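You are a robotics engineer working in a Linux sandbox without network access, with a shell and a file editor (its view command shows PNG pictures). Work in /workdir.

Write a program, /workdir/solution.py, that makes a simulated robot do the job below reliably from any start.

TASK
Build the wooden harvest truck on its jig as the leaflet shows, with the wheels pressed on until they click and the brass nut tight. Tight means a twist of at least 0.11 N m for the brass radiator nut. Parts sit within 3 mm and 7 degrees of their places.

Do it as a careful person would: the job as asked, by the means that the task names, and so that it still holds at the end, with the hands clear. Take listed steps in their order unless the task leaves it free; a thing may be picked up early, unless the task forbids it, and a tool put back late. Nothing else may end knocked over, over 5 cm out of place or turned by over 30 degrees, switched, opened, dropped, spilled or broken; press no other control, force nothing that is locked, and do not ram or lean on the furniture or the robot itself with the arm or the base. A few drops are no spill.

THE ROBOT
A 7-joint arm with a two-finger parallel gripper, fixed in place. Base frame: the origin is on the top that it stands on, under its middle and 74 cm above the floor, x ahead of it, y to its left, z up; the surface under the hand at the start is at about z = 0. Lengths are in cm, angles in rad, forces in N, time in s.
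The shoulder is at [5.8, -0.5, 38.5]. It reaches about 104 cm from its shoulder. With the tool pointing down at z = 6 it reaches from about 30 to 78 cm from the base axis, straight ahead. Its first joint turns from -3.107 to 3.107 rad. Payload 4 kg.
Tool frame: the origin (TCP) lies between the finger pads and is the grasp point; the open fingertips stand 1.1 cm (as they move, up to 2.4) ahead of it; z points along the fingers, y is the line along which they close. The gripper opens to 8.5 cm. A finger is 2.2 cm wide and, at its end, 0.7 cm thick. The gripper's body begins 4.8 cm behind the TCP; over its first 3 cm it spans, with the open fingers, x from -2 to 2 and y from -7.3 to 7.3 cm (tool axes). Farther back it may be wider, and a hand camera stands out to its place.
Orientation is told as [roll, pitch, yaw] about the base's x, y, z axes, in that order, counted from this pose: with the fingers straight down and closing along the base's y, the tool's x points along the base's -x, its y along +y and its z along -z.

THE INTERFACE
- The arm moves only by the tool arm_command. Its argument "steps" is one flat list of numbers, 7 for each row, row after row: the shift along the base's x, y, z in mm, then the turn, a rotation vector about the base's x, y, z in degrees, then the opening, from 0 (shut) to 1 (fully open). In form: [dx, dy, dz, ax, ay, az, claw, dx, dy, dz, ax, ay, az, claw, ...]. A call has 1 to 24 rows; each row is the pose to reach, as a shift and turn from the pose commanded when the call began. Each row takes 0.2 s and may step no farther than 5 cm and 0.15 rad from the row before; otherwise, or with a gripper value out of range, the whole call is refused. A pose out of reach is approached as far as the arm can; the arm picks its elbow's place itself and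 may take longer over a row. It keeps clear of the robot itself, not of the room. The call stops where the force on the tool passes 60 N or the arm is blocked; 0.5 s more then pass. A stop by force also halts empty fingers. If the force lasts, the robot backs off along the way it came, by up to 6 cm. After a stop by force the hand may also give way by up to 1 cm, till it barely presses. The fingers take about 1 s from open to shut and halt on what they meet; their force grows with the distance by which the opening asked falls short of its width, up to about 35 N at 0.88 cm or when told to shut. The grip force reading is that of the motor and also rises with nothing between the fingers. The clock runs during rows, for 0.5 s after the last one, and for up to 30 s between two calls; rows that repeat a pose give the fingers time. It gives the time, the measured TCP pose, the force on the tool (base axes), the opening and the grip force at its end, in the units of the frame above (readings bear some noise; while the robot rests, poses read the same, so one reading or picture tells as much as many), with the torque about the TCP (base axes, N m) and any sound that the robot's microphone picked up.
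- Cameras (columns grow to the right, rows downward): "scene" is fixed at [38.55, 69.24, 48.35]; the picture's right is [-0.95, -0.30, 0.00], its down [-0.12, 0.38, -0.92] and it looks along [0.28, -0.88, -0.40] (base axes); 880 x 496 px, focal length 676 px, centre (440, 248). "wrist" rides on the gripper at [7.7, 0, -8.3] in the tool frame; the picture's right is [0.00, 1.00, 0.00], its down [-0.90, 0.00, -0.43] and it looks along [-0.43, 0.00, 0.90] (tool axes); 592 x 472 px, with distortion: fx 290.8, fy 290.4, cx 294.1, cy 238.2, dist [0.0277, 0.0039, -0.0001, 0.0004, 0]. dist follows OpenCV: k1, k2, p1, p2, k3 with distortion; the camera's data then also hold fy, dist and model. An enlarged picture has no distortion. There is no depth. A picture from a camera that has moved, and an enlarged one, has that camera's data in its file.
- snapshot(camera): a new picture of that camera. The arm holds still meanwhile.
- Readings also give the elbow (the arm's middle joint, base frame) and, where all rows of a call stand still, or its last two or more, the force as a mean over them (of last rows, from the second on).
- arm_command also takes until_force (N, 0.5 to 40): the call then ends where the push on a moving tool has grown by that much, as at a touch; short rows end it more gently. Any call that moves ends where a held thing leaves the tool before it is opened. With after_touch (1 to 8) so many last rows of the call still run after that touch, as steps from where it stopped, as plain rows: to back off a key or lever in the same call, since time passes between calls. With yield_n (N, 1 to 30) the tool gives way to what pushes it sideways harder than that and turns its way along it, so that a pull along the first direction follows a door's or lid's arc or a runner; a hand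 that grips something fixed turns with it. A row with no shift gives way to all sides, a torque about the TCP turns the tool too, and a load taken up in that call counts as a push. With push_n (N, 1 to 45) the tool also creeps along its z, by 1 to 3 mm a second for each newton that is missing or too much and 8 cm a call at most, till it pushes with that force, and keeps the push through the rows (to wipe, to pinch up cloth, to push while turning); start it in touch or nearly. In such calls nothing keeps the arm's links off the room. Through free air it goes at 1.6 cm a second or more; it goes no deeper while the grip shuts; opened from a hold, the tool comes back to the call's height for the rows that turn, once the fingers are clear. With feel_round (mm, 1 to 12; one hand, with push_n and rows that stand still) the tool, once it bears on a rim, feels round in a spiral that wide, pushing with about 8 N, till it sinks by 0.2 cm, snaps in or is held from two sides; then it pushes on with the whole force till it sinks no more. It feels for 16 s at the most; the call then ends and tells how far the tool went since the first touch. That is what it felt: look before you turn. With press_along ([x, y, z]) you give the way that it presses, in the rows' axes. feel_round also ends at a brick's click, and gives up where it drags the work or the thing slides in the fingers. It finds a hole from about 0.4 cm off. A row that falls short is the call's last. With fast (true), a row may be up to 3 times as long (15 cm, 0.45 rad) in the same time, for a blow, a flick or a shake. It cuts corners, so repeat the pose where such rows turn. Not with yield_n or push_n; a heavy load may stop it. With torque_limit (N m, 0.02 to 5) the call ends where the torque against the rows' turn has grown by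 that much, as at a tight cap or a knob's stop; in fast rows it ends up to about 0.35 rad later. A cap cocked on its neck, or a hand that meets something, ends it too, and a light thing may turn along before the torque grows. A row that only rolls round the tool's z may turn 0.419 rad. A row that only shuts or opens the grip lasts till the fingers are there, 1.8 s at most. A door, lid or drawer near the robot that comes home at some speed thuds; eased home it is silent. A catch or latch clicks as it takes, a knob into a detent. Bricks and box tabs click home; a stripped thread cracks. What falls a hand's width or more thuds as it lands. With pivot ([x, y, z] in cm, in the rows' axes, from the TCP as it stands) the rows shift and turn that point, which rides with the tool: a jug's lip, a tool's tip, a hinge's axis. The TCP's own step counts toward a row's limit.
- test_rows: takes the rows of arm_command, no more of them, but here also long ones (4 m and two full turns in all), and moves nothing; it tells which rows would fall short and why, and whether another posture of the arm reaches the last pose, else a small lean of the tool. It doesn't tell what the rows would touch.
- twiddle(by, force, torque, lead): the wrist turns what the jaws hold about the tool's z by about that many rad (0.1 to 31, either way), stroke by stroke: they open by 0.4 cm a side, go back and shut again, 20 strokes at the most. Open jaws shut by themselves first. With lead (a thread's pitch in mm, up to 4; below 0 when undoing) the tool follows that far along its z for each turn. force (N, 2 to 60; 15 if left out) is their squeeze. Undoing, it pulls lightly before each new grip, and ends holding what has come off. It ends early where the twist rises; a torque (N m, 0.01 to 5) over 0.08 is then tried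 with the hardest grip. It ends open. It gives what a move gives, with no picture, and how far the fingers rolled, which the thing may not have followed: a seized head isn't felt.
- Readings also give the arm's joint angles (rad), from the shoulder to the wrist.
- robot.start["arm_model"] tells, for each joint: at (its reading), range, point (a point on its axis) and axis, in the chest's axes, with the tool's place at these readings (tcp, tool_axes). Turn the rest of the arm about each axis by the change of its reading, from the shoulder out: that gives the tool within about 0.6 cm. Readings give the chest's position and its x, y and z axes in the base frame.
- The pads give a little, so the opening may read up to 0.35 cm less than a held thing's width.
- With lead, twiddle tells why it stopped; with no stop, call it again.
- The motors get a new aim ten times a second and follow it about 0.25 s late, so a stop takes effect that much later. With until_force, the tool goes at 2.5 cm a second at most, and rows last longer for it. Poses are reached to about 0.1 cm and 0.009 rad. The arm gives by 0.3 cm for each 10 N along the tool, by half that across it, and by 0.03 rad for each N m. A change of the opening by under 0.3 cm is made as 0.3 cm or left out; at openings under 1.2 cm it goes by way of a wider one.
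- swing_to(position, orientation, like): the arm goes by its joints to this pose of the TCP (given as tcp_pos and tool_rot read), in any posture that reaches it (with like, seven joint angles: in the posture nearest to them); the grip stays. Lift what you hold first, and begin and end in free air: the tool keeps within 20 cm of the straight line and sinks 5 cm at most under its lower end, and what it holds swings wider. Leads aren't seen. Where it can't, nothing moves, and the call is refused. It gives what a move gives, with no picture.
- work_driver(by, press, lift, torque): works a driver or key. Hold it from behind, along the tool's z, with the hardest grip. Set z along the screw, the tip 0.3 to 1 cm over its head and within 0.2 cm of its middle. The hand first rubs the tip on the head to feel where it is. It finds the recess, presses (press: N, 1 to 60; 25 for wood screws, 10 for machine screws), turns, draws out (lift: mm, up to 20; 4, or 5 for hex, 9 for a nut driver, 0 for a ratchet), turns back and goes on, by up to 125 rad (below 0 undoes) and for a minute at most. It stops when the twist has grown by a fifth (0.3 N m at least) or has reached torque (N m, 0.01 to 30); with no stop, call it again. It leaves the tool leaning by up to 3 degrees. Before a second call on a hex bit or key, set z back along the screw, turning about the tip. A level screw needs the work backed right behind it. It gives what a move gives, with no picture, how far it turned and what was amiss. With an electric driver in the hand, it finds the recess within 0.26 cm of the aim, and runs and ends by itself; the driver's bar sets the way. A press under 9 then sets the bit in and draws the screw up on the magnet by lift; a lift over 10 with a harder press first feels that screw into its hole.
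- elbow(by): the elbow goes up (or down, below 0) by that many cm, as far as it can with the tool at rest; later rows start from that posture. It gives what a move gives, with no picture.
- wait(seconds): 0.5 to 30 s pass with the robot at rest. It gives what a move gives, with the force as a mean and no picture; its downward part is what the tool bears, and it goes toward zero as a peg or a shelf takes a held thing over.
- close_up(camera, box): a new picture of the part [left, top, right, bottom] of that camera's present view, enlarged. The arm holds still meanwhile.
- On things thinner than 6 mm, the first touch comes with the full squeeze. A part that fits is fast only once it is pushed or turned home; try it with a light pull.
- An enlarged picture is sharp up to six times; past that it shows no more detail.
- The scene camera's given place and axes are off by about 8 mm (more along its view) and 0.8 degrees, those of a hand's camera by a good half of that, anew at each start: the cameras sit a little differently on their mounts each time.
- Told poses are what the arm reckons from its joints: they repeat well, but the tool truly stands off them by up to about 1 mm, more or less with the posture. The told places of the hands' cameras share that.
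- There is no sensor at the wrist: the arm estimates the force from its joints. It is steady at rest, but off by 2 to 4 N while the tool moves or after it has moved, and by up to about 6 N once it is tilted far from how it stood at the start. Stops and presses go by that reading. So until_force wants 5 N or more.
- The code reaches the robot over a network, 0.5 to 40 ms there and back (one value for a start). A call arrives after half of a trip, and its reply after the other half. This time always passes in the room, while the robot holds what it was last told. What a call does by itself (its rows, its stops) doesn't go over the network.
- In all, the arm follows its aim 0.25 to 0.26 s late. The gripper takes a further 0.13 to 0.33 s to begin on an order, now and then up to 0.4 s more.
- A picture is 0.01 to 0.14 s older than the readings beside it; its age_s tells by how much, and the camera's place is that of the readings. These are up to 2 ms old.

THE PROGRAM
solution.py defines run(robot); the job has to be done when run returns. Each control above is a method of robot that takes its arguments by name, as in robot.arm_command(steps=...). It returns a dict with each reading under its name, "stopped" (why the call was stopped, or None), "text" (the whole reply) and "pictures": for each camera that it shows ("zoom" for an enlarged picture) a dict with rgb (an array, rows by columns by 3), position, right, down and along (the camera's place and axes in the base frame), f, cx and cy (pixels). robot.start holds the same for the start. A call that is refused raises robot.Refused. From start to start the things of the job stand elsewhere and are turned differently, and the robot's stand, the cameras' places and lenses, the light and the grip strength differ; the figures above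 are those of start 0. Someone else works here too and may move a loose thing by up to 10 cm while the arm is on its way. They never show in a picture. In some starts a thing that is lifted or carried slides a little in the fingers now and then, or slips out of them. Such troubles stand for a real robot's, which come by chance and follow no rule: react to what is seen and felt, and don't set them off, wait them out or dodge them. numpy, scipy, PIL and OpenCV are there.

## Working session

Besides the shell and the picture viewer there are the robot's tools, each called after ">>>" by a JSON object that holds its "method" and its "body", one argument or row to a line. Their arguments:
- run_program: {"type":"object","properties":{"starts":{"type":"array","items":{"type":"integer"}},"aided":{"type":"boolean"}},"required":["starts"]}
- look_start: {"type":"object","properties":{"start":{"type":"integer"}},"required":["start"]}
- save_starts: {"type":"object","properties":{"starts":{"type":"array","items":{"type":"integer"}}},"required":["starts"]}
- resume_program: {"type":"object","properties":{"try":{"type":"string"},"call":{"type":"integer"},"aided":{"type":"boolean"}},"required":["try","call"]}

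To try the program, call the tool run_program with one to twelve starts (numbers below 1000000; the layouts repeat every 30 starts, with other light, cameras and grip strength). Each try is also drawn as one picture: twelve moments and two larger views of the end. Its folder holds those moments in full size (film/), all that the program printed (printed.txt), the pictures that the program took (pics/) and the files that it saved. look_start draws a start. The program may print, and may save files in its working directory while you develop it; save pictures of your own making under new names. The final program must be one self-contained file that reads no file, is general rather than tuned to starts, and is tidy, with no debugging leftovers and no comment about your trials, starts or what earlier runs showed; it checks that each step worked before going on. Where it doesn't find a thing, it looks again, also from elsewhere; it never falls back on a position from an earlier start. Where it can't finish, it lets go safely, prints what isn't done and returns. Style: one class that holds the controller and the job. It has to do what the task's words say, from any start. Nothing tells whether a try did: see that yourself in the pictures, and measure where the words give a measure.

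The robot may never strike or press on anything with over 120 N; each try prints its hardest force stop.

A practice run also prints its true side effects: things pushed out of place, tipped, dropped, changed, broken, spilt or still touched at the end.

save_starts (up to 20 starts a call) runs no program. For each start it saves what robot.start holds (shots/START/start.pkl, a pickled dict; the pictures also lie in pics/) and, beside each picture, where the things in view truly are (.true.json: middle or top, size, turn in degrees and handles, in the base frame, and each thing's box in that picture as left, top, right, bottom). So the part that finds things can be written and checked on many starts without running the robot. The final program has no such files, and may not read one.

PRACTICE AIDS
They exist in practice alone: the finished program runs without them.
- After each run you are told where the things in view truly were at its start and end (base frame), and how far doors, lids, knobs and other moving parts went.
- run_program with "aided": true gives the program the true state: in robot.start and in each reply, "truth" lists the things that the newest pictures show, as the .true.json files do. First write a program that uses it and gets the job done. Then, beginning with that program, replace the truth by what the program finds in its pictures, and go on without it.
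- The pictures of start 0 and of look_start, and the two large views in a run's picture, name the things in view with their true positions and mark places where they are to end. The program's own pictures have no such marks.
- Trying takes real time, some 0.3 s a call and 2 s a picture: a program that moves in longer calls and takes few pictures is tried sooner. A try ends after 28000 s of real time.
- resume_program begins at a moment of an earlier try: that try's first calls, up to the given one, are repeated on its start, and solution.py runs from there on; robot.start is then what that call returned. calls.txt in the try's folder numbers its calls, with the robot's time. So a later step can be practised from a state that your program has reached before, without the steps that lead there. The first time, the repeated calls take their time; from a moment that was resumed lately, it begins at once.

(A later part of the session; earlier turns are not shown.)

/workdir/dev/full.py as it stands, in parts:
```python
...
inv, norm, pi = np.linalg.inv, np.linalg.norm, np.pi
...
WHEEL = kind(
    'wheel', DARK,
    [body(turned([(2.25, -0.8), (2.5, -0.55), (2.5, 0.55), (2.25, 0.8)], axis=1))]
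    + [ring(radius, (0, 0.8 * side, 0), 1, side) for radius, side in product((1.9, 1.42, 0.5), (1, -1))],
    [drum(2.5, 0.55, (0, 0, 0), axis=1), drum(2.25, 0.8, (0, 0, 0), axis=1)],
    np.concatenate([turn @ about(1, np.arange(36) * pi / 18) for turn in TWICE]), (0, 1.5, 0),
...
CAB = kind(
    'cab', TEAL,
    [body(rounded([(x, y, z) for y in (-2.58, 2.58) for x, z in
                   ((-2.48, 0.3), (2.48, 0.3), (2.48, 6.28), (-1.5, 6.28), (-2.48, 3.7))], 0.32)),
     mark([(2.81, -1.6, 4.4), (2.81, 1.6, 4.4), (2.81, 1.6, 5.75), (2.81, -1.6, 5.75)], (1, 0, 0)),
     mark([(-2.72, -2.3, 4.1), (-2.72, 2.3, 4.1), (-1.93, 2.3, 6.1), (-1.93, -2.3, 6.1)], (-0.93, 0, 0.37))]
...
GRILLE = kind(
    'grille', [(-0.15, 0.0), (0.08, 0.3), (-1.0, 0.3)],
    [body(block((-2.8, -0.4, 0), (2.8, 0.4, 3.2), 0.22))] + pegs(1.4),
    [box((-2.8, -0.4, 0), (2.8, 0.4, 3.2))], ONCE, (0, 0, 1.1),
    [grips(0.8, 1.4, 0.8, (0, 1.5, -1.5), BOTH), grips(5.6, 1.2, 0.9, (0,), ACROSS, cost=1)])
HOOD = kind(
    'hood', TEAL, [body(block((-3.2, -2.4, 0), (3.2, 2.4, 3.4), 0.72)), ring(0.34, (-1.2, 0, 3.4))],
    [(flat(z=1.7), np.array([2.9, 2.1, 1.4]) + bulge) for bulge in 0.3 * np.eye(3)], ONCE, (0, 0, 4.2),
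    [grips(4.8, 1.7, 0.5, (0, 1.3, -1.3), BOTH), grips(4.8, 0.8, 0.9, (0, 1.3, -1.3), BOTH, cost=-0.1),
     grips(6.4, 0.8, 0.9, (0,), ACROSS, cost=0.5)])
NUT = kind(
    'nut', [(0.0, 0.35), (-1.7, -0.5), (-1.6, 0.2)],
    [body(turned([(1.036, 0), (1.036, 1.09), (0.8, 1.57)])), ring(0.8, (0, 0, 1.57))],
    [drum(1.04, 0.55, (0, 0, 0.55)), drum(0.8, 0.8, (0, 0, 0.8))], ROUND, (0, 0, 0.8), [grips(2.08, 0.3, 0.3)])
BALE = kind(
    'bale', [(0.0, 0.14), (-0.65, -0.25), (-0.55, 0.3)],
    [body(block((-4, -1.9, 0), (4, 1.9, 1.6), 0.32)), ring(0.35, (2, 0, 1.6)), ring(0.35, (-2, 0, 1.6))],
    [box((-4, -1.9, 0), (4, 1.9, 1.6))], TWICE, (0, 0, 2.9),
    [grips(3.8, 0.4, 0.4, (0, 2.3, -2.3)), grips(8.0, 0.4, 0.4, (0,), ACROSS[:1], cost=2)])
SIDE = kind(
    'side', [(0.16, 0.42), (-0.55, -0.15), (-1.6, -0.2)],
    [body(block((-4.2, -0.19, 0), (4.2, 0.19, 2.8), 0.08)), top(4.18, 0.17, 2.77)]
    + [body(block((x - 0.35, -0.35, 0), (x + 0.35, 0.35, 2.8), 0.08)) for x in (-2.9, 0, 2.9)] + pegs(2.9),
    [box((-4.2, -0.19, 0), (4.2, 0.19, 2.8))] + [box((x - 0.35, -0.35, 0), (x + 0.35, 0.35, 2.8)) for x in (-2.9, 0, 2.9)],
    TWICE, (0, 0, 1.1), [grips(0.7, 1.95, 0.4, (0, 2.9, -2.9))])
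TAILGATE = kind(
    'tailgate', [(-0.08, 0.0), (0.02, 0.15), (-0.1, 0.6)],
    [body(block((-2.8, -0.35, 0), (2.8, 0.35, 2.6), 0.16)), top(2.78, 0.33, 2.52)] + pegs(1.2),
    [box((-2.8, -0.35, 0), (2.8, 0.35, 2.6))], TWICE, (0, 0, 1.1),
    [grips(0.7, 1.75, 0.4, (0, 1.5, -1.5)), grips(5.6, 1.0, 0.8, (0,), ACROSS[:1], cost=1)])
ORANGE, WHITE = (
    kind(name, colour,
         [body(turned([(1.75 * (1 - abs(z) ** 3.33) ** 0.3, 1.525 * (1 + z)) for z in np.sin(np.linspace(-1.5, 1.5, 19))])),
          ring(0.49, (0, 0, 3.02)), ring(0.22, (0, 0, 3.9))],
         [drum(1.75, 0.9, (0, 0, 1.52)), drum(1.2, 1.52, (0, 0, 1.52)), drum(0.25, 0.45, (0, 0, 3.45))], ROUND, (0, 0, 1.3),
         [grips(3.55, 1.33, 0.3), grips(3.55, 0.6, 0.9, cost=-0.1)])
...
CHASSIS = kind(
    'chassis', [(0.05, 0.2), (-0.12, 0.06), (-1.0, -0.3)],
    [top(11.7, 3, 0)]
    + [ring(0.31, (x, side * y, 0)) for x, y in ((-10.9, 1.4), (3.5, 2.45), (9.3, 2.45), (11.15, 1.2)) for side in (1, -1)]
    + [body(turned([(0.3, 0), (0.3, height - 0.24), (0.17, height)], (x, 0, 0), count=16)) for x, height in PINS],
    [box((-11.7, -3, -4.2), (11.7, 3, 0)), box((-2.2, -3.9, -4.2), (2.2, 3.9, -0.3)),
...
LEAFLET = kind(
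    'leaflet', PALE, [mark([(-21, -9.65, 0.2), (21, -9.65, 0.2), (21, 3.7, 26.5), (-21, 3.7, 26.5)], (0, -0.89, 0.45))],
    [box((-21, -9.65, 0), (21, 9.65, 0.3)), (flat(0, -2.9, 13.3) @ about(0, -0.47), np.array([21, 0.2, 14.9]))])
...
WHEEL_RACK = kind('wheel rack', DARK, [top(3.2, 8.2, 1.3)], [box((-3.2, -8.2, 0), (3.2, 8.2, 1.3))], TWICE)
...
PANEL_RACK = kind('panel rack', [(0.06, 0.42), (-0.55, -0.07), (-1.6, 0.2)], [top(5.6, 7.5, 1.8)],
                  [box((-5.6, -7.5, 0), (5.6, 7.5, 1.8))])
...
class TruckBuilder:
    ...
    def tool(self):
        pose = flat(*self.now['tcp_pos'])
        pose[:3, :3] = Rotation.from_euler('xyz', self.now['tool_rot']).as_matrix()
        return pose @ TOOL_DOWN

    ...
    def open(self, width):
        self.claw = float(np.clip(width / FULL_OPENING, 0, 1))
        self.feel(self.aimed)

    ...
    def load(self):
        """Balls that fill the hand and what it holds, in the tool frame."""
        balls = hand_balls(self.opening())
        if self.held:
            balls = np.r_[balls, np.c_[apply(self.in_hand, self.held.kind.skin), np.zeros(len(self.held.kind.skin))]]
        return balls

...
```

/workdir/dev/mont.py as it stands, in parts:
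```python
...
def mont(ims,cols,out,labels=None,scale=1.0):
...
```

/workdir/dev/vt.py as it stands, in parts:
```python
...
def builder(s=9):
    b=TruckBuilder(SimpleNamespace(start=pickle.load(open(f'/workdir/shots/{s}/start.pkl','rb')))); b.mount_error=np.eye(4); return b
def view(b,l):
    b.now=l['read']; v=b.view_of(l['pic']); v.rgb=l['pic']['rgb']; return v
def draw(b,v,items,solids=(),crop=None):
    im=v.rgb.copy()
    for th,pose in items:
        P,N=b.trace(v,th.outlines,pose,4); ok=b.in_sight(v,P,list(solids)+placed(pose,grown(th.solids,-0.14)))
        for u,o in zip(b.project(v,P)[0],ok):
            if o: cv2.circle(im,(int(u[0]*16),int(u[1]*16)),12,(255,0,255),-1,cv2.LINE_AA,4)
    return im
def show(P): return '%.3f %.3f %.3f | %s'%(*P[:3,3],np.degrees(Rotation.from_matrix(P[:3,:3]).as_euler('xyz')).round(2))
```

View /workdir/runs/013_start6/film.png

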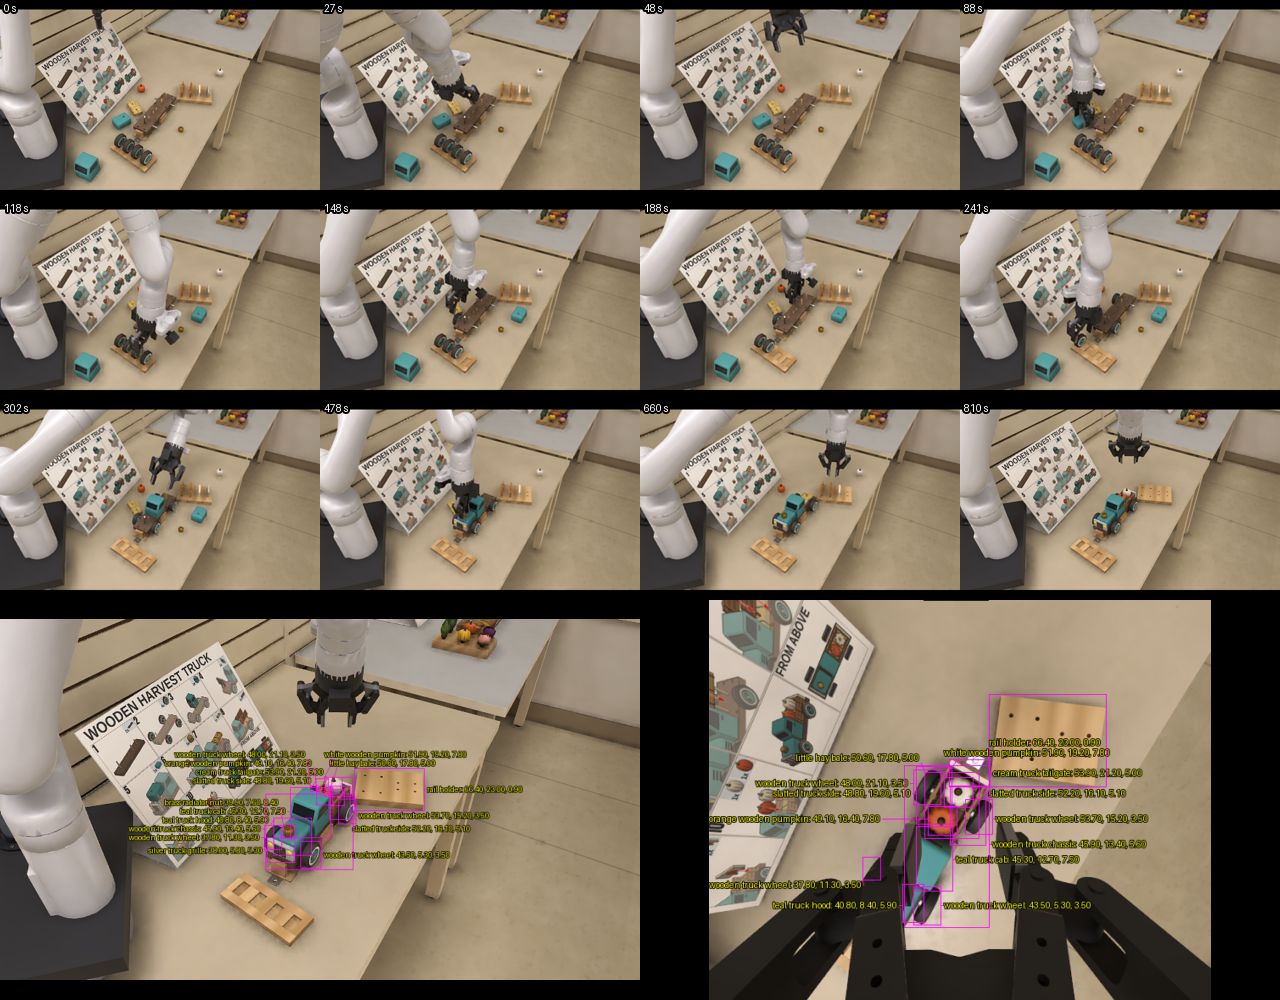

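```bash
cd /workdir && sed -n '125,135p;145,230p' runs/013_start3/diag.txt | cut -c1-220; cat dev/mont.py
```

```text
[206 313] pick hood cost 2.4 w 6.4 tilt 24/24
[210 325]   fit 62 hood [0.51 0.12 0.23] [0. 0. 0.] q 0.00
[210 325] SETBACK in pick the hood is not where it was
[210 325] recover 
[213 329] search hood
[219 338]   find 64 hood 52.49 58.87 -0.04|-0.0 -0.0 30.1 1.03
[220 338]   fit 65 hood [ 0.51 -0.41  0.2 ] [-76.5  -0.1 162.6] q 1.00
[220 338] pick hood cost 0.6 w 4.8 tilt 8/8
[224 354]   fit 66 hood [-0.49  0.13  0.1 ] [0.  0.  0.1] q 1.00
[226 357]   fit 67 hood [-0.02 -0.    0.01] [-0.   0.1  0. ] q 1.00
[231 363]   fit 68 hood [0.   0.   0.01] [ 0.1 -0.2  0. ] q 1.00
[244 390]   fit 72 hood [ 0.02 -0.   -0.12] [-0.2  0.7  0.2] q 0.95
[244 390] pick nut cost 0.3 w 2.1 tilt 0/0
[249 398]   fit 73 nut [ 0.54  0.21 -0.  ] [ -0.   -0.  -24.9] q 0.97
[251 400]   fit 74 nut [-0.03  0.   -0.01] [ 0.   0.  11.6] q 0.99
[256 406]   fit 75 nut [ 0.02  0.   -0.02] [-0.1 -0.3  0. ] q 0.99
[256 406] insert nut cost 0.0 w 2.1 tilt 0/0
[261 416]   fit 76 nut [0.   0.   0.01] [-0.1 -0.3  0. ] q 0.98
[261 416]   fit 76 chassis [-0.03 -0.01  0.07] [ 0.   0.  -0.4] q 0.83
[264 418]   fit 78 nut [ 0.02  0.01 -0.02] [-0.1 -0.2  0. ] q 0.98
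[264 418]   fit 78 chassis [-0.    0.    0.05] [ 0.  -0.  -0.4] q 0.87
[265 418] screw_nut  home [51.95 34.89 10.35]
[266 421]     arm_command [51.99 34.87 11.  ] F [0.4 0.3 0.3] op 2.09 
[267 486]     twiddle [51.78 34.88 10.59] F [ 0.2  0.  -0.7] op 3.16 fingers rolled: 17.977 / strokes: 6
[268 560]     twiddle [51.93 34.89 10.33] F [ 1.5  0.7 -0.2] op 3.16 fingers rolled: 16.057 / strokes: 6
[269 596]     twiddle [52.03 34.81 10.25] F [-0.7 -0.1 -1.6] op 3.16 fingers rolled: 3.368 / strokes: 4 / stopped: the twist at the wrist rose to the torque asked for
[272 601]   fit 79 chassis [ 0.02 -0.   -0.01] [-0.  -0.1  0.1] q 0.80
[272 601]   fit 79 nut [-0.05 -0.01 -0.01] [ 1.  -1.1  0.1] q 0.90
[272 601] pick bale cost 0.8 w 3.8 tilt 0/0
[277 611]   fit 80 bale [-0.09  0.59 -0.03] [0. 0. 0.] q 1.00
[279 614]   fit 81 bale [ 0.01 -0.03  0.  ] [0.  0.1 0. ] q 0.98
[284 620]   fit 82 bale [ 0.01  0.   -0.01] [ 0.  -0.   0.1] q 0.98
[284 620] insert bale cost 0.1 w 3.8 tilt 0/0
[288 628]   fit 83 bale [ 0.02  0.   -0.02] [-0.1  0.1  0.1] q 0.96
[288 628]   fit 83 chassis [0.02 0.02 0.09] [0.  0.1 0.2] q 0.81
[291 631]   fit 85 bale [ 0.01  0.   -0.01] [0.1 0.1 0. ] q 0.97
[291 631]   fit 85 chassis [0.03 0.03 0.09] [-0.   0.   0.1] q 0.86
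[292 632] push_home  home [43.1  26.09  6.94]
[293 634]     arm_command [43.12 26.13  9.23] F [1.  0.2 0. ] op 3.8 
[294 639]     arm_command [43.08 26.09  6.89] F [0.7 0.5 0.8] op 3.8 
[297 644]   fit 86 chassis [0.02 0.02 0.07] [0.  0.1 0.2] q 0.78
[297 644]   fit 86 bale [-0.04 -0.03  0.04] [-0.2  0.6 -0.1] q 1.00
[297 644] pick side cost 0.3 w 0.7 tilt 0/0
[301 653]   fit 87 side [-0.53 -0.29 -0.01] [ 0.  -0.   0.1] q 0.84
[303 656]   fit 88 side [-0.02 -0.01 -0.01] [-0.  -0.   0.1] q 0.85
[308 662]   fit 89 side [ 0.02  0.01 -0.01] [ 0.1 -0.5  0. ] q 0.81
[308 662] insert side cost 0.2 w 0.7 tilt 0/0
[311 670]   fit 90 side [ 0.03 -0.   -0.01] [ 0.  -0.3  0.1] q 0.78
[311 670]   fit 90 chassis [0.01 0.04 0.08] [ 0.  -0.   0.2] q 0.84
[314 674]   fit 92 side [ 0.02  0.   -0.01] [-0.1 -0.3 -0. ] q 0.80
[314 674]   fit 92 chassis [-0.03  0.06  0.11] [ 0.1 -0.1  0.2] q 0.88
[315 674] push_home  home [43.29 22.77  8.65]
[316 678]     arm_command [43.27 22.71  8.56] F [-0.5  0.5  0.4] op 0.67 
[319 682]   fit 93 chassis [-0.01  0.01  0.04] [0.  0.  0.2] q 0.82
[319 682]   fit 93 side [ 0.04  0.06 -0.01] [-0.5  0.2 -0.1] q 0.73
[319 682] pick side cost 0.7 w 0.7 tilt 8/8
[323 687]   fit 94 side [ 0.5   0.29 -0.08] [ 0.  -0.   0.1] q 0.86
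[325 690]   fit 95 side [-0.01  0.01 -0.01] [0. 0. 0.] q 0.86
[330 695]   fit 96 side [ 0.01 -0.   -0.02] [-0.3 -0.2 -0. ] q 0.83
[330 695] insert side cost 0.2 w 0.7 tilt 8/8
[333 699]   fit 97 side [ 0.01 -0.01 -0.02] [ 0.  -0.2 -0. ] q 0.83
[333 699]   fit 97 chassis [0.02 0.02 0.08] [-0.1  0.1  0.2] q 0.73
[336 703]   fit 99 side [-0.    0.01 -0.02] [-0.2 -0.2 -0.1] q 0.77
[336 703]   fit 99 chassis [-0.1   0.05  0.11] [-0.  -0.2  0.2] q 0.75
[337 704] push_home  home [40.11 26.53  8.77]
[338 706]     arm_command [40.09 26.57  9.74] F [0.4 0.8 0.4] op 0.67 stopped in row 8: the force on the tool changed by as much as was aske
[339 707] SETBACK in insert there is no clear way
[339 707] recover 
[341 711] insert side cost 0.2 w 0.7 tilt 8/8
[341 711] SETBACK in insert there is no clear way
[341 711] recover 
[343 714] insert side cost 0.2 w 0.7 tilt 8/8
[346 716]   fit 100 side [ 0.   -0.   -0.02] [ 0.1 -0.2 -0.1] q 0.81
[346 716]   fit 100 chassis [-0.    0.01  0.09] [-0.   0.1  0.2] q 0.75
[349 720]   fit 102 side [-0.    0.   -0.02] [-0.1 -0.3 -0.2] q 0.78
[349 720]   fit 102 chassis [0.04 0.06 0.08] [0.1 0.1 0.1] q 0.70
[350 721] push_home  home [40.   26.41  8.71]
[351 725]     arm_command [39.97 26.41  8.65] F [1.3 1.1 0.2] op 0.67 
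[354 728]   fit 103 chassis [-0.    0.04  0.06] [-0.   0.   0.2] q 0.69
[354 728]   fit 103 side [ 0.01 -0.01 -0.01] [0.8 0.2 0.1] q 0.76
[354 728] pick tailgate cost 1.2 w 0.7 tilt 8/8
[358 733]   fit 104 tailgate [ 0.5   0.34 -0.09] [ 0.  -0.   0.3] q 1.00
[360 736]   fit 105 tailgate [ 0.    0.01 -0.03] [ 0.  -0.   0.1] q 1.00
[365 742]   fit 106 tailgate [ 0.    0.01 -0.04] [-0.5 -0.3 -0.1] q 0.84
[365 742] insert tailgate cost 0.4 w 0.7 tilt 8/8
[368 748]   fit 107 tailgate [ 0.01 -0.   -0.02] [-0.3  1.2  0.2] q 0.62
[368 748]   fit 107 tailgate [ 0.44  0.02 -1.56] [-0.8 -5.5 -0.1] q 0.90
[368 748]   fit 107 chassis [0.06 0.06 0.09] [-0.   0.   0.3] q 0.82
[371 752]   fit 109 tailgate [ 0.02 -0.   -0.  ] [ 0.1 -0.5  0. ] q 0.77
[371 752]   fit 109 chassis [ 0.01  0.04 -0.02] [0.1 0.1 0.4] q 0.82
[372 753] push_home  home [38.12 21.16  7.66]
[373 756]     arm_command [38.06 21.19  8.71] F [1. 2. 2.] op 0.67 stopped in row 8: the force on the tool changed by as much as was aske
[374 756] SETBACK in insert there is no clear way
[374 756] recover 
[376 760] put_down tailgate cost 0.3 w 0.7 tilt 2/2
[380 769]   fit 110 tailgate [-0.   -0.    0.01] [ 0.2 -1.   0.1] q 0.74
[381 770]     arm_command [35.41 39.57  5.48] F [ 0.1  0.6 -0.5] op 0.67 stopped in row 3: the force on the tool changed by as much as was aske
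import sys,pickle,numpy as np,cv2
from PIL import Image, ImageDraw
def mont(ims,cols,out,labels=None,scale=1.0):
    ims=[Image.fromarray(np.ascontiguousarray(i)) if isinstance(i,np.ndarray) else i for i in ims]
    if scale!=1: ims=[i.resize((int(i.width*scale),int(i.height*scale)),Image.LANCZOS) for i in ims]
    w=max(i.width for i in ims); h=max(i.height for i in ims); rows=(len(ims)+cols-1)//cols
    W=Image.new('RGB',(w*cols,h*rows))
    for k,i in enumerate(ims):
        if labels: ImageDraw.Draw(i).text((4,4),str(labels[k]),fill=(255,0,255))
        W.paste(i,((k%cols)*w,(k//cols)*h))
    W.save(out)
if __name__=='__main__':
    L=pickle.load(open(sys.argv[1],'rb'))
    if len(sys.argv)==2:
        print([(i,l['tag']) for i,l in enumerate(L)])
    else:
        idx=eval(sys.argv[2]); mont([L[i]['pic']['rgb'] for i in idx],int(sys.argv[3]),'/tmp/m.png',[f"{i} {L[i]['tag']}" for i in idx],float(sys.argv[4]) if len(sys.argv)>4 else 1)
```

```bash
cd /workdir && grep -n "fit .*chassis\|insert" runs/013_start6/diag.txt | cut -c1-120 | sed -n '8,200p'; grep -c . runs/013_start6/calls.txt; cat runs/013_start6/printed.txt
```

```text
39:[78 127] insert wheel cost 0.3 w 5.0 tilt 8/8
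41:[82 132]   fit 28 chassis [ 0.01 -0.06 -0.03] [ 0. -0.  0.] q 0.96
43:[85 135]   fit 30 chassis [ 0.02 -0.08 -0.03] [-0.1 -0.   0. ] q 0.99
50:[94 146]   fit 31 chassis [ 0.03 -0.1  -0.05] [-0.  -0.   0.3] q 0.98
56:[105 167] insert wheel cost 0.0 w 5.0 tilt 1/1
58:[109 179]   fit 35 chassis [ 0.03 -0.08  0.01] [-0.   0.   0.3] q 0.94
60:[112 182]   fit 37 chassis [-0.01 -0.09  0.  ] [-0.  -0.   0.3] q 0.99
68:[122 194]   fit 38 chassis [ 0.   -0.08  0.02] [ 0.  -0.  -0.1] q 0.93
74:[133 215] insert wheel cost 0.1 w 4.9 tilt 0/0
76:[137 219]   fit 42 chassis [ 0.04 -0.01 -0.03] [ 0.  -0.  -0.1] q 0.95
78:[140 221]   fit 44 chassis [ 0.01 -0.02  0.  ] [ 0.  -0.  -0.1] q 0.92
85:[149 233]   fit 45 chassis [-0.    0.04 -0.01] [ 0.  -0.  -0.2] q 0.95
91:[161 247] insert wheel cost 0.3 w 5.0 tilt 8/8
93:[165 252]   fit 49 chassis [0.02 0.04 0.08] [-0.  -0.  -0.1] q 0.89
95:[168 255]   fit 51 chassis [0.02 0.06 0.05] [-0.1  0.  -0.1] q 0.93
102:[177 266]   fit 52 chassis [0.01 0.03 0.08] [-0.   0.   0.1] q 0.90
108:[189 286] insert cab cost 1.1 w 5.8 tilt 41/41
110:[193 292]   fit 56 chassis [ 0.1   0.02 -0.07] [-0.  -0.1 -0. ] q 0.97
112:[196 293]   fit 58 chassis [ 0.17  0.01 -0.  ] [-0.1 -0.1 -0.1] q 0.95
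115:[201 302]   fit 59 chassis [0.15 0.01 0.04] [-0.   0.   0.1] q 0.64
121:[212 316] insert grille cost 0.2 w 0.8 tilt 0/0
123:[216 324]   fit 63 chassis [-0.04 -0.04  0.01] [ 0.1 -0.   0. ] q 0.80
125:[219 327]   fit 65 chassis [-0.03 -0.09  0.02] [ 0.  -0.  -0.1] q 0.83
128:[224 336]   fit 66 chassis [-0.04 -0.02 -0.04] [ 0.1 -0.1  0. ] q 0.82
134:[236 353] insert hood cost 0.1 w 4.8 tilt 1/1
136:[240 358]   fit 70 chassis [-0.03 -0.02  0.04] [ 0.2 -0.1  0. ] q 0.91
138:[243 360]   fit 72 chassis [-0.02 -0.05  0.05] [ 0.2 -0.2  0. ] q 0.93
142:[249 368]   fit 73 chassis [-0.03  0.01  0.07] [ 0.2 -0.1  0. ] q 0.92
144:[252 370]   fit 75 chassis [-0.01  0.    0.05] [ 0.2 -0.1  0. ] q 0.91
148:[258 385]   fit 76 chassis [-0.01  0.01  0.03] [ 0.2 -0.2  0. ] q 0.79
154:[270 404] insert nut cost 0.0 w 2.1 tilt 0/0
156:[274 410]   fit 80 chassis [-0.02 -0.   -0.01] [ 0.1 -0.1  0.1] q 0.85
158:[277 412]   fit 82 chassis [-0.   -0.03  0.03] [ 0.2 -0.1  0. ] q 0.80
164:[285 596]   fit 83 chassis [0.   0.02 0.04] [ 0.1 -0.1 -0.9] q 0.85
170:[297 618] insert bale cost 0.1 w 3.8 tilt 0/0
172:[301 632]   fit 87 chassis [-0.03 -0.02  0.08] [ 0.1 -0.1 -1. ] q 0.86
174:[304 635]   fit 89 chassis [-0.01 -0.    0.07] [ 0.2 -0.1 -0.9] q 0.85
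178:[310 648]   fit 90 chassis [-0.04  0.01  0.04] [ 0.1 -0.  -0.9] q 0.77
184:[321 670] insert side cost 0.1 w 0.7 tilt 0/0
186:[324 673]   fit 94 chassis [ 0.04 -0.09 -0.  ] [-0.   0.  -0.4] q 0.85
188:[327 677]   fit 96 chassis [ 0.06 -0.08  0.08] [ 0.  -0.  -0.4] q 0.91
191:[332 686]   fit 97 chassis [ 0.07 -0.07  0.05] [-0.   0.  -0.4] q 0.75
197:[343 699] insert side cost 0.1 w 0.7 tilt 0/0
199:[346 702]   fit 101 chassis [ 0.07 -0.09  0.06] [-0.1 -0.  -0.4] q 0.75
201:[349 706]   fit 103 chassis [ 0.09 -0.09  0.08] [-0.1 -0.  -0.4] q 0.85
204:[354 714]   fit 104 chassis [ 0.05 -0.07  0.08] [-0.  -0.  -0.4] q 0.75
210:[365 728] insert tailgate cost 0.2 w 0.7 tilt 0/0
212:[368 733]   fit 108 chassis [0.07 0.04 0.13] [ 0.  -0.1 -0.6] q 0.79
214:[371 736]   fit 110 chassis [ 0.05 -0.02  0.03] [ 0.1 -0.  -0.6] q 0.83
217:[376 744]   fit 111 chassis [0.06 0.   0.1 ] [ 0.  -0.1 -0.7] q 0.79
223:[387 760] insert orange pumpkin cost 0.2 w 3.5 tilt 1/1
225:[390 763]   fit 115 chassis [ 0.06 -0.09  0.06] [-0.  -0.  -0.6] q 0.76
227:[393 766]   fit 117 chassis [ 0.08 -0.11  0.07] [ 0.  -0.  -0.5] q 0.79
230:[398 775]   fit 118 chassis [ 0.04 -0.05  0.06] [-0.  -0.  -0.7] q 0.73
236:[409 790] insert white pumpkin cost 0.7 w 3.5 tilt 24/24
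238:[412 798]   fit 122 chassis [ 0.01 -0.09  0.1 ] [-0.  -0.  -0.4] q 0.80
240:[415 800]   fit 124 chassis [ 0.03 -0.09  0.12] [-0.   0.  -0.4] q 0.83
243:[420 808]   fit 125 chassis [ 0.01 -0.06  0.1 ] [-0.  -0.  -0.4] q 0.72
421
```

```bash
cd /workdir && cat dev/vt.py; python dev/mont.py runs/013_start3/log.pkl "[105,106,107,108,109,110]" 3 0.7
```

```text
import sys,pickle,time; sys.path.insert(0,'/workdir/dev')
exec(open('/workdir/dev/full.py').read()); exec(open('/workdir/dev/truthworld.py').read())
from mont import mont
np.set_printoptions(precision=3,suppress=True,linewidth=160)
def builder(s=9):
    b=TruckBuilder(SimpleNamespace(start=pickle.load(open(f'/workdir/shots/{s}/start.pkl','rb')))); b.mount_error=np.eye(4); return b
def view(b,l):
    b.now=l['read']; v=b.view_of(l['pic']); v.rgb=l['pic']['rgb']; return v
def draw(b,v,items,solids=(),crop=None):
    im=v.rgb.copy()
    for th,pose in items:
        P,N=b.trace(v,th.outlines,pose,4); ok=b.in_sight(v,P,list(solids)+placed(pose,grown(th.solids,-0.14)))
        for u,o in zip(b.project(v,P)[0],ok):
            if o: cv2.circle(im,(int(u[0]*16),int(u[1]*16)),12,(255,0,255),-1,cv2.LINE_AA,4)
    return im
def show(P): return '%.3f %.3f %.3f | %s'%(*P[:3,3],np.degrees(Rotation.from_matrix(P[:3,:3]).as_euler('xyz')).round(2))
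```

View /tmp/m.png

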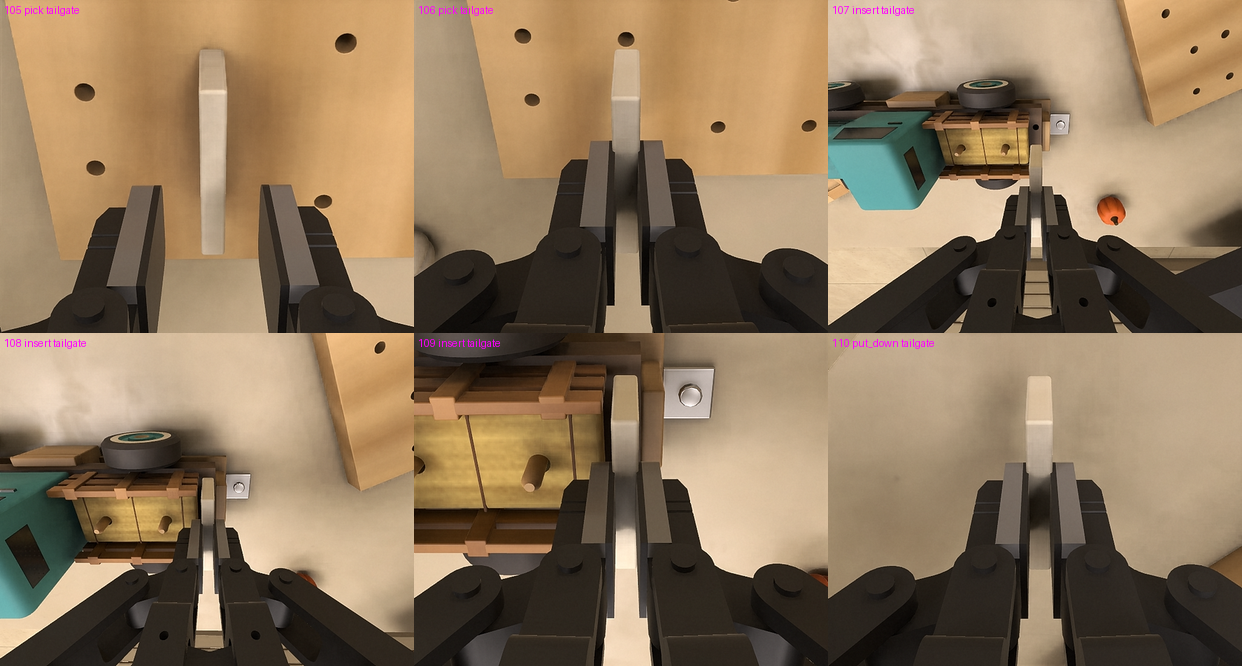

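```bash
cd /workdir && cat > dev/ov.py <<'EOF'
# usage: ov.py run "idx list" cols scale : overlays the logged fits (last = magenta, first guess = cyan)
exec(open('/workdir/dev/vt.py').read())
KINDS={k.name:k for k in (WHEEL,CAB,GRILLE,HOOD,NUT,BALE,SIDE,TAILGATE,ORANGE,WHITE,CHASSIS,WHEEL_RACK,PANEL_RACK,LEAFLET)}
def lview(b,l):
    b.mount_error=l['mount']; return view(b,l)
if __name__=='__main__':
    L=pickle.load(open(f'/workdir/runs/{sys.argv[1]}/log.pkl','rb')); b=builder(); ims=[]; idx=eval(sys.argv[2])
    for i in idx:
        v=lview(b,L[i]); last={n:p for n,g,p,q in L[i]['fits']}
        ims.append(draw(b,v,[(KINDS[n],p) for n,p in last.items()]))
        for n,g,p,q in L[i]['fits']: print(i,n,show(inv(b.tool())@p),'%.2f'%q)
    mont(ims,int(sys.argv[3]),'/tmp/m.png',[f"{i} {L[i]['tag']}" for i in idx],float(sys.argv[4]))
EOF
python dev/ov.py 013_start3 "[106,109,110]" 3 0.9
```

```text
106 tailgate 0.307 0.025 4.228 | [179.45   7.7   -0.19] 0.84
109 tailgate 0.232 0.030 3.517 | [179.29   2.06  -0.19] 0.77
110 tailgate 0.202 0.029 3.532 | [179.4    1.52  -0.08] 0.74
```

View /tmp/m.png

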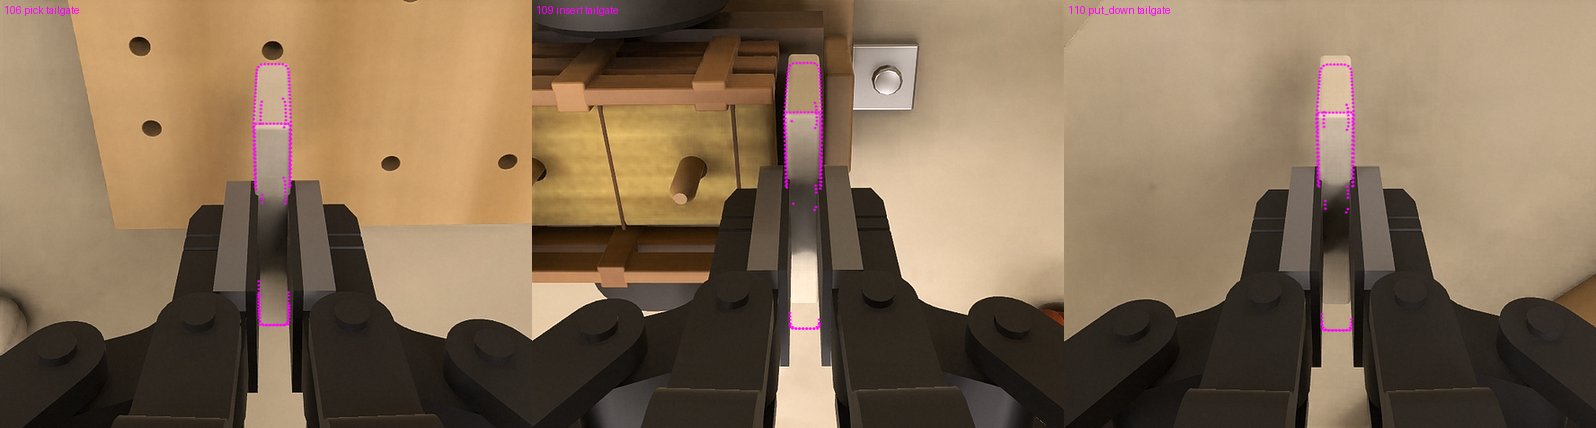

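```bash
cd /workdir && python dev/ov.py 013_start3 "[62,63,66]" 3 0.8; python - <<'EOF'
import pickle
L=pickle.load(open('/workdir/runs/013_start3/log.pkl','rb'))
print(L[62]['read']['text'])
print({k:v for k,v in L[62]['read'].items() if k=='truth'})
EOF
```

```text
62 hood -0.881 0.001 9.805 | [-155.89   -0.01  -90.08] 0.00
66 hood 0.398 -0.046 10.970 | [179.81  -8.11 179.96] 1.00
time: 324.8
tcp_pos: [73.07, 44.63, 9.28]
tool_rot: [-0.001, 0.421, -2.15]
wrist_force: [0.3, 1.6, -0.4]
mean force: [0.3, 1.58, -0.43]
torque: [-0.23, 0.13, -0.24]
opening: 8.03
grip_force: 0.1
joint angles: [0.504, 1.286, -0.026, 0.703, -0.237, 0.791, 0.621]
elbow: [41.6, 19.1, 50.3]
chest position: [0.01, -0.01, 38.49]
chest axes: [[1.0, 0.0, 0.0], [0.0, 1.0, 0.0], [0.0, 0.0, 1.0]]
{'truth': [{'name': 'teal truck hood', 'centre': [52.5, 58.8, 1.7], 'size': [6.4, 4.8, 3.4], 'yaw': 30.0, 'tilt': 0, 'foot_top_z': [0.0, 3.4]}, {'name': 'teal truck cab', 'centre': [46.6, 29.7, 7.5], 'size': [5.6, 5.8, 6.6], 'yaw': -136.0, 'tilt': 0, 'foot_top_z': [4.2, 10.8]}, {'name': 'slatted truck side', 'centre': [36.8, 4.1, 2.7], 'size': [8.4, 0.7, 3.9], 'yaw': -107.0, 'tilt': 0, 'foot_top_z': [0.7, 4.6]}, {'name': 'slatted truck side', 'centre': [40.4, 3.0, 2.7], 'size': [8.4, 0.7, 3.9], 'yaw': -107.0, 'tilt': 0, 'foot_top_z': [0.7, 4.6]}, {'name': 'cream truck tailgate', 'centre': [33.2, 5.2, 2.6], 'size': [0.7, 5.6, 3.7], 'yaw': -17.0, 'tilt': 0, 'foot_top_z': [0.7, 4.4]}, {'name': 'silver truck grille', 'centre': [53.8, 36.7, 5.3], 'size': [0.8, 5.6, 4.3], 'yaw': -136.0, 'tilt': 0, 'foot_top_z': [3.1, 7.4]}, {'name': 'little hay bale', 'centre': [38.6, 34.7, 0.8], 'size': [8.0, 3.8, 1.6], 'yaw': 142.0, 'tilt': 0, 'foot_top_z': [0.0, 1.6]}, {'name': 'orange wooden pumpkin', 'centre': [22.4, 22.5, 2.0],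 'size': [3.6, 3.6, 3.9], 'yaw': 75.0, 'tilt': 0, 'foot_top_z': [0.0, 3.9]}, {'name': 'white wooden pumpkin', 'centre': [18.0, -2.5, 2.0], 'size': [3.6, 3.6, 3.9], 'yaw': -5.0, 'tilt': 0, 'foot_top_z': [0.0, 3.9]}, {'name': 'wooden truck wheel', 'centre': [54.1, 31.2, 3.5], 'size': [5.0, 5.0, 1.6], 'yaw': 45.0, 'tilt': 90, 'foot_top_z': [0.9, 6.1]}, {'name': 'wooden truck wheel', 'centre': [44.0, 21.3, 3.5], 'size': [5.0, 5.0, 1.6], 'yaw': 45.0, 'tilt': 90, 'foot_top_z': [0.9, 6.1]}, {'name': 'wooden truck wheel', 'centre': [48.3, 37.1, 3.5], 'size': [5.0, 5.0, 1.6], 'yaw': -135.0, 'tilt': 90, 'foot_top_z': [0.9, 6.1]}, {'name': 'wooden truck wheel', 'centre': [38.2, 27.2, 3.5], 'size': [5.0, 5.0, 1.6], 'yaw': -135.0, 'tilt': 90, 'foot_top_z': [0.8, 6.2]}, {'name': 'brass radiator nut', 'centre': [31.2, 26.2, 0.9], 'size': [2.1, 2.1, 1.7], 'yaw': 113.0, 'tilt': 0, 'foot_top_z': [0.0, 1.7]}, {'name': 'wheel holder', 'centre': [57.8, 43.7, 0.7], 'size': [6.4, 16.4, 1.3], 'yaw': -108.0, 'tilt': 0, 'foot_top_z': [0.0, 1.3]}, {'name': 'truck leaflet', 'centre': [74.3, 16.5, 13.3], 'size': [42.0, 19.3, 26.5], 'yaw': -150.0, 'tilt': 0, 'foot_top_z': [0.0, 26.5]}]}
```

View /tmp/m.png

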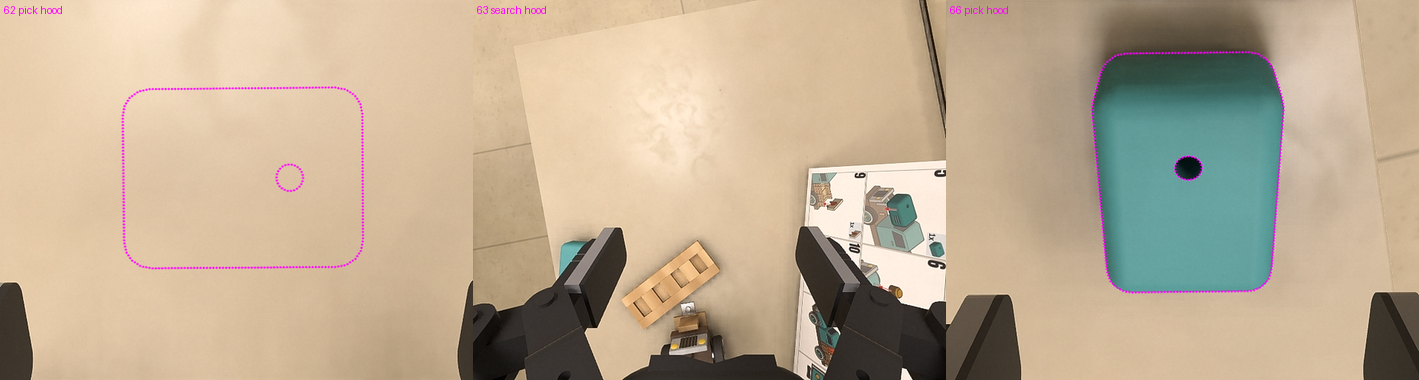

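```bash
cd /workdir && sed -n '1,27p' runs/013_start3/diag.txt | cut -c1-200; cat dev/survey_test.py; cat dev/truthworld.py; cat dev/plan_test.py
```

```text
[4 4]   find 0 chassis 45.78 29.40 4.20|0.0 -0.0 -134.8 0.79
[5 4]   fit 1 chassis [0.17 0.22 0.05] [-0.1 -0.2 -0.2] q 0.99
[5 4] calibrate 
[8 8]   fit 2 chassis [ 0.07  0.06 -0.1 ] [-0.   0.2 -0. ] q 0.98
[11 12]   fit 3 chassis [-0.14  0.05 -0.13] [0.2 0.  0. ] q 0.99
[14 17]   fit 4 chassis [-0.26  0.42  0.07] [ 0.4 -0.3 -0.1] q 0.94
[17 25]   fit 5 chassis [-0.2   0.57 -0.09] [ 0.1 -0.2  0. ] q 0.97
[20 31]   fit 6 chassis [0.16 0.83 0.03] [-0.1 -0.4 -0. ] q 0.97
[23 36]   fit 7 chassis [ 0.42  0.47 -0.13] [-0.3  0.3 -0.1] q 0.97
[26 40]   fit 8 leaflet [ 0.54 -1.26  0.25] [-1.8 -0.1  2.7] q 0.96
[29 42]   find 9 wheel rack 57.75 43.70 -0.03|0.0 0.0 -108.4 0.53
[30 42]   fit 10 wheel rack [-0.1  -0.68 -0.03] [  77.5   -0.3 -162.4] q 0.86
[30 42]   find 10 panel rack 34.92 4.70 -0.05|-0.0 0.0 73.1 0.69
[31 42]   fit 11 panel rack [-0.09 -0.69 -0.03] [  77.5   -0.2 -162.5] q 0.89
[31 42]   find 11 cab 74.41 47.03 -0.03|-0.0 -0.0 -122.8 0.99
[32 42]   fit 12 cab [-0.11 -0.66 -0.06] [  77.5   -0.2 -162.4] q 1.00
[32 42]   find 12 hood 74.24 46.42 -0.03|0.0 -0.0 147.2 0.57
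[33 42]   fit 13 hood [-0.46 -1.69 -0.21] [  77.4   -0.3 -162.2] q 1.00
[33 42]   find 13 bale 38.57 34.72 -0.04|0.0 0.0 142.1 0.91
[34 42]   fit 14 bale [-0.11 -0.65 -0.07] [  77.3   -0.3 -162.1] q 1.00
[34 42]   find 14 nut 31.08 26.25 -0.04|-0.0 0.0 8.8 0.90
[35 42]   fit 15 nut [ 0.01 -0.01  0.01] [  8.9  -0.  -18.7] q 0.99
[41 63]   find 17 orange pumpkin 22.41 22.49 -0.05|0.0 -0.0 15.3 0.93
[42 63]   fit 18 orange pumpkin [ 0.01 -0.01  0.  ] [-1.8 -0.   3.9] q 0.85
[42 63]   find 18 white pumpkin 17.96 -2.45 -0.06|0.0 -0.0 -61.3 0.82
[43 63]   fit 19 white pumpkin [ 0.   -0.01  0.  ] [ 1.4 -0.  -3. ] q 0.81
[43 63] pick wheel cost 0.1 w 5.0 tilt 0/0
exec(open('/workdir/dev/vt.py').read())
from lay import things
import glob
ims=[];lab=[]
for f in sys.argv[1:]:
    s=int(f.split('start')[1].split('/')[0]); L=[l for l in pickle.load(open(f+'/log.pkl','rb')) if l['tag'].startswith('survey')]
    if not L: continue
    b=builder(s%30); b.chassis=L[0]['chassis']; b.mount_error=L[0]['mount']; b.screens=STAND+placed(b.chassis,[box((-36,22,-5),(36,44,24))])
    T=things(s%30); V=[view(b,l) for l in L]
    def err(th,p):
        c=[t for t in T if (kind_of(t['name']) is th) or (th is LEAFLET and 'leaflet' in t['name']) or (th is WHEEL_RACK and 'wheel holder' in t['name']) or (th is PANEL_RACK and 'rail holder' in t['name'])]
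        if p is None: return '-'
        if not c: return '?%.0f,%.0f'%tuple(p[:2,3])
        return '%.1f/%.0f'%(norm(p[:2,3]-c[0]['centre'][:2]),np.degrees(wrapped(heading(p)-np.radians(c[0]['yaw']))))
    t=time.time(); p,q=b.find_leaflet(V[:1]); print(s,'leaflet',err(LEAFLET,p),round(q,2),round(time.time()-t,1))
    known=STAND+placed(b.chassis,grown(CHASSIS.solids,.3))+placed(p,grown(LEAFLET.solids,.5)); items=[(LEAFLET,p)]
    for th in (WHEEL_RACK,PANEL_RACK,CAB,HOOD,BALE,ORANGE,WHITE,NUT):
        t=time.time(); R=[b.find(v,th,[np.eye(4)],known) for v in V]
        print('   %-14s'%th.name,' | '.join('%10s %.2f'%(err(th,p),q) for p,q in R),round(time.time()-t,1))
        p,q=max(R,key=lambda r:r[1])
        if p is not None:
            items.append((th,p)); known=known+placed(p,grown(th.solids,.3))
            for k,sl in (WHEEL_SLOTS if th is WHEEL_RACK else PANEL_SLOTS if th is PANEL_RACK else []): known+=placed(p@sl,grown(k.solids,.3))
    ims+= [draw(b,v,items) for v in V]; lab+=[s]*len(V)
mont(ims,4,'/tmp/m.png',lab,0.6)
def kind_of(name):
    if 'holder' in name: return None
    for k in (WHEEL,CAB,GRILLE,HOOD,NUT,BALE,SIDE,TAILGATE): 
        if name.endswith(k.name): return k
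    if name.startswith('orange'): return ORANGE
    if name.startswith('white'): return WHITE
def truth_pose(t):
    k=kind_of(t['name']); x,y,z=t['centre']; a=np.radians(t['yaw'])
    if k is WHEEL: return flat(x,y,z,a)
    z=t['foot_top_z'][0]
    if k in (GRILLE,TAILGATE): return flat(x,y,z+1.1,a+pi/2)
    if k is SIDE: return flat(x,y,z+1.1,a)
    return flat(x,y,z,a)
def world_from_truth(b,T):
    b.table=0.0; b.screens=list(STAND); b.parts=[]
    for t in T:
        P=flat(*t['centre'][:2],0,np.radians(t['yaw'])); k=kind_of(t['name'])
        if 'chassis' in t['name']: b.chassis=P@flat(z=4.2)
        elif 'leaflet' in t['name']: b.screens=b.screens+placed(P,grown(LEAFLET.solids,.7))
        elif k: b.parts.append(Part(kind=k,pose=truth_pose(t)))
    W=[p.pose for p in b.parts if p.kind is WHEEL]
    if len(W)==4: b.parts.append(Part(kind=WHEEL_RACK,pose=flat(*np.mean(W,0)[:2,3],0,heading(W[0]))))
    G=[p.pose for p in b.parts if p.kind is GRILLE]; S=[p.pose for p in b.parts if p.kind is TAILGATE]
    if G and S:
        d=(G[0]-S[0])[:3,3]/3.8; b.parts.append(Part(kind=PANEL_RACK,pose=flat(*(S[0][:3,3]-1.9*d)[:2],0,np.arctan2(d[1],d[0])-pi/2)))
import sys,time,pickle; sys.path.insert(0,'/workdir/dev')
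exec(open('/workdir/dev/full.py').read())
from lay import things,short
exec(open('/workdir/dev/truthworld.py').read())
np.set_printoptions(precision=2,suppress=True,linewidth=160)
for s in eval(sys.argv[1]):
    T=things(s)
    if s==2: T.append(dict(name='chassis',centre=[53.1,-12,5.6],yaw=180))
    if not any('chassis' in t['name'] for t in T): continue
    R=SimpleNamespace(start=pickle.load(open(f'/workdir/shots/{s}/start.pkl','rb')))
    b=TruckBuilder(R); world_from_truth(b,T); out=[]; t0=time.time()
    for kd,pl in STEPS:
        c=[p for p in b.parts if p.kind is kd and p.place is None]
        if not c: out.append(kd.name+':missing'); continue
        g=b.chassis@pl
        for i in range(5):
            plan,last=b.next_move(kd,g)
            if plan is None: out.append(kd.name.upper()+':NONE'); c[0].pose=g; c[0].place=pl; break
            if not last or plan.cost>4: out.append(f"{'' if last else '>'}{plan.part.kind.name[:4]}:{plan.cost:.1f}/{np.degrees(np.arccos(-plan.take[2,2])):.0f}/{np.degrees(np.arccos(min(1,-plan.leave[2,2]))):.0f}")
            plan.part.pose=plan.goal
            if last: plan.part.place=pl; break
    print(s,f'{time.time()-t0:.1f}s',' '.join(out))
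```

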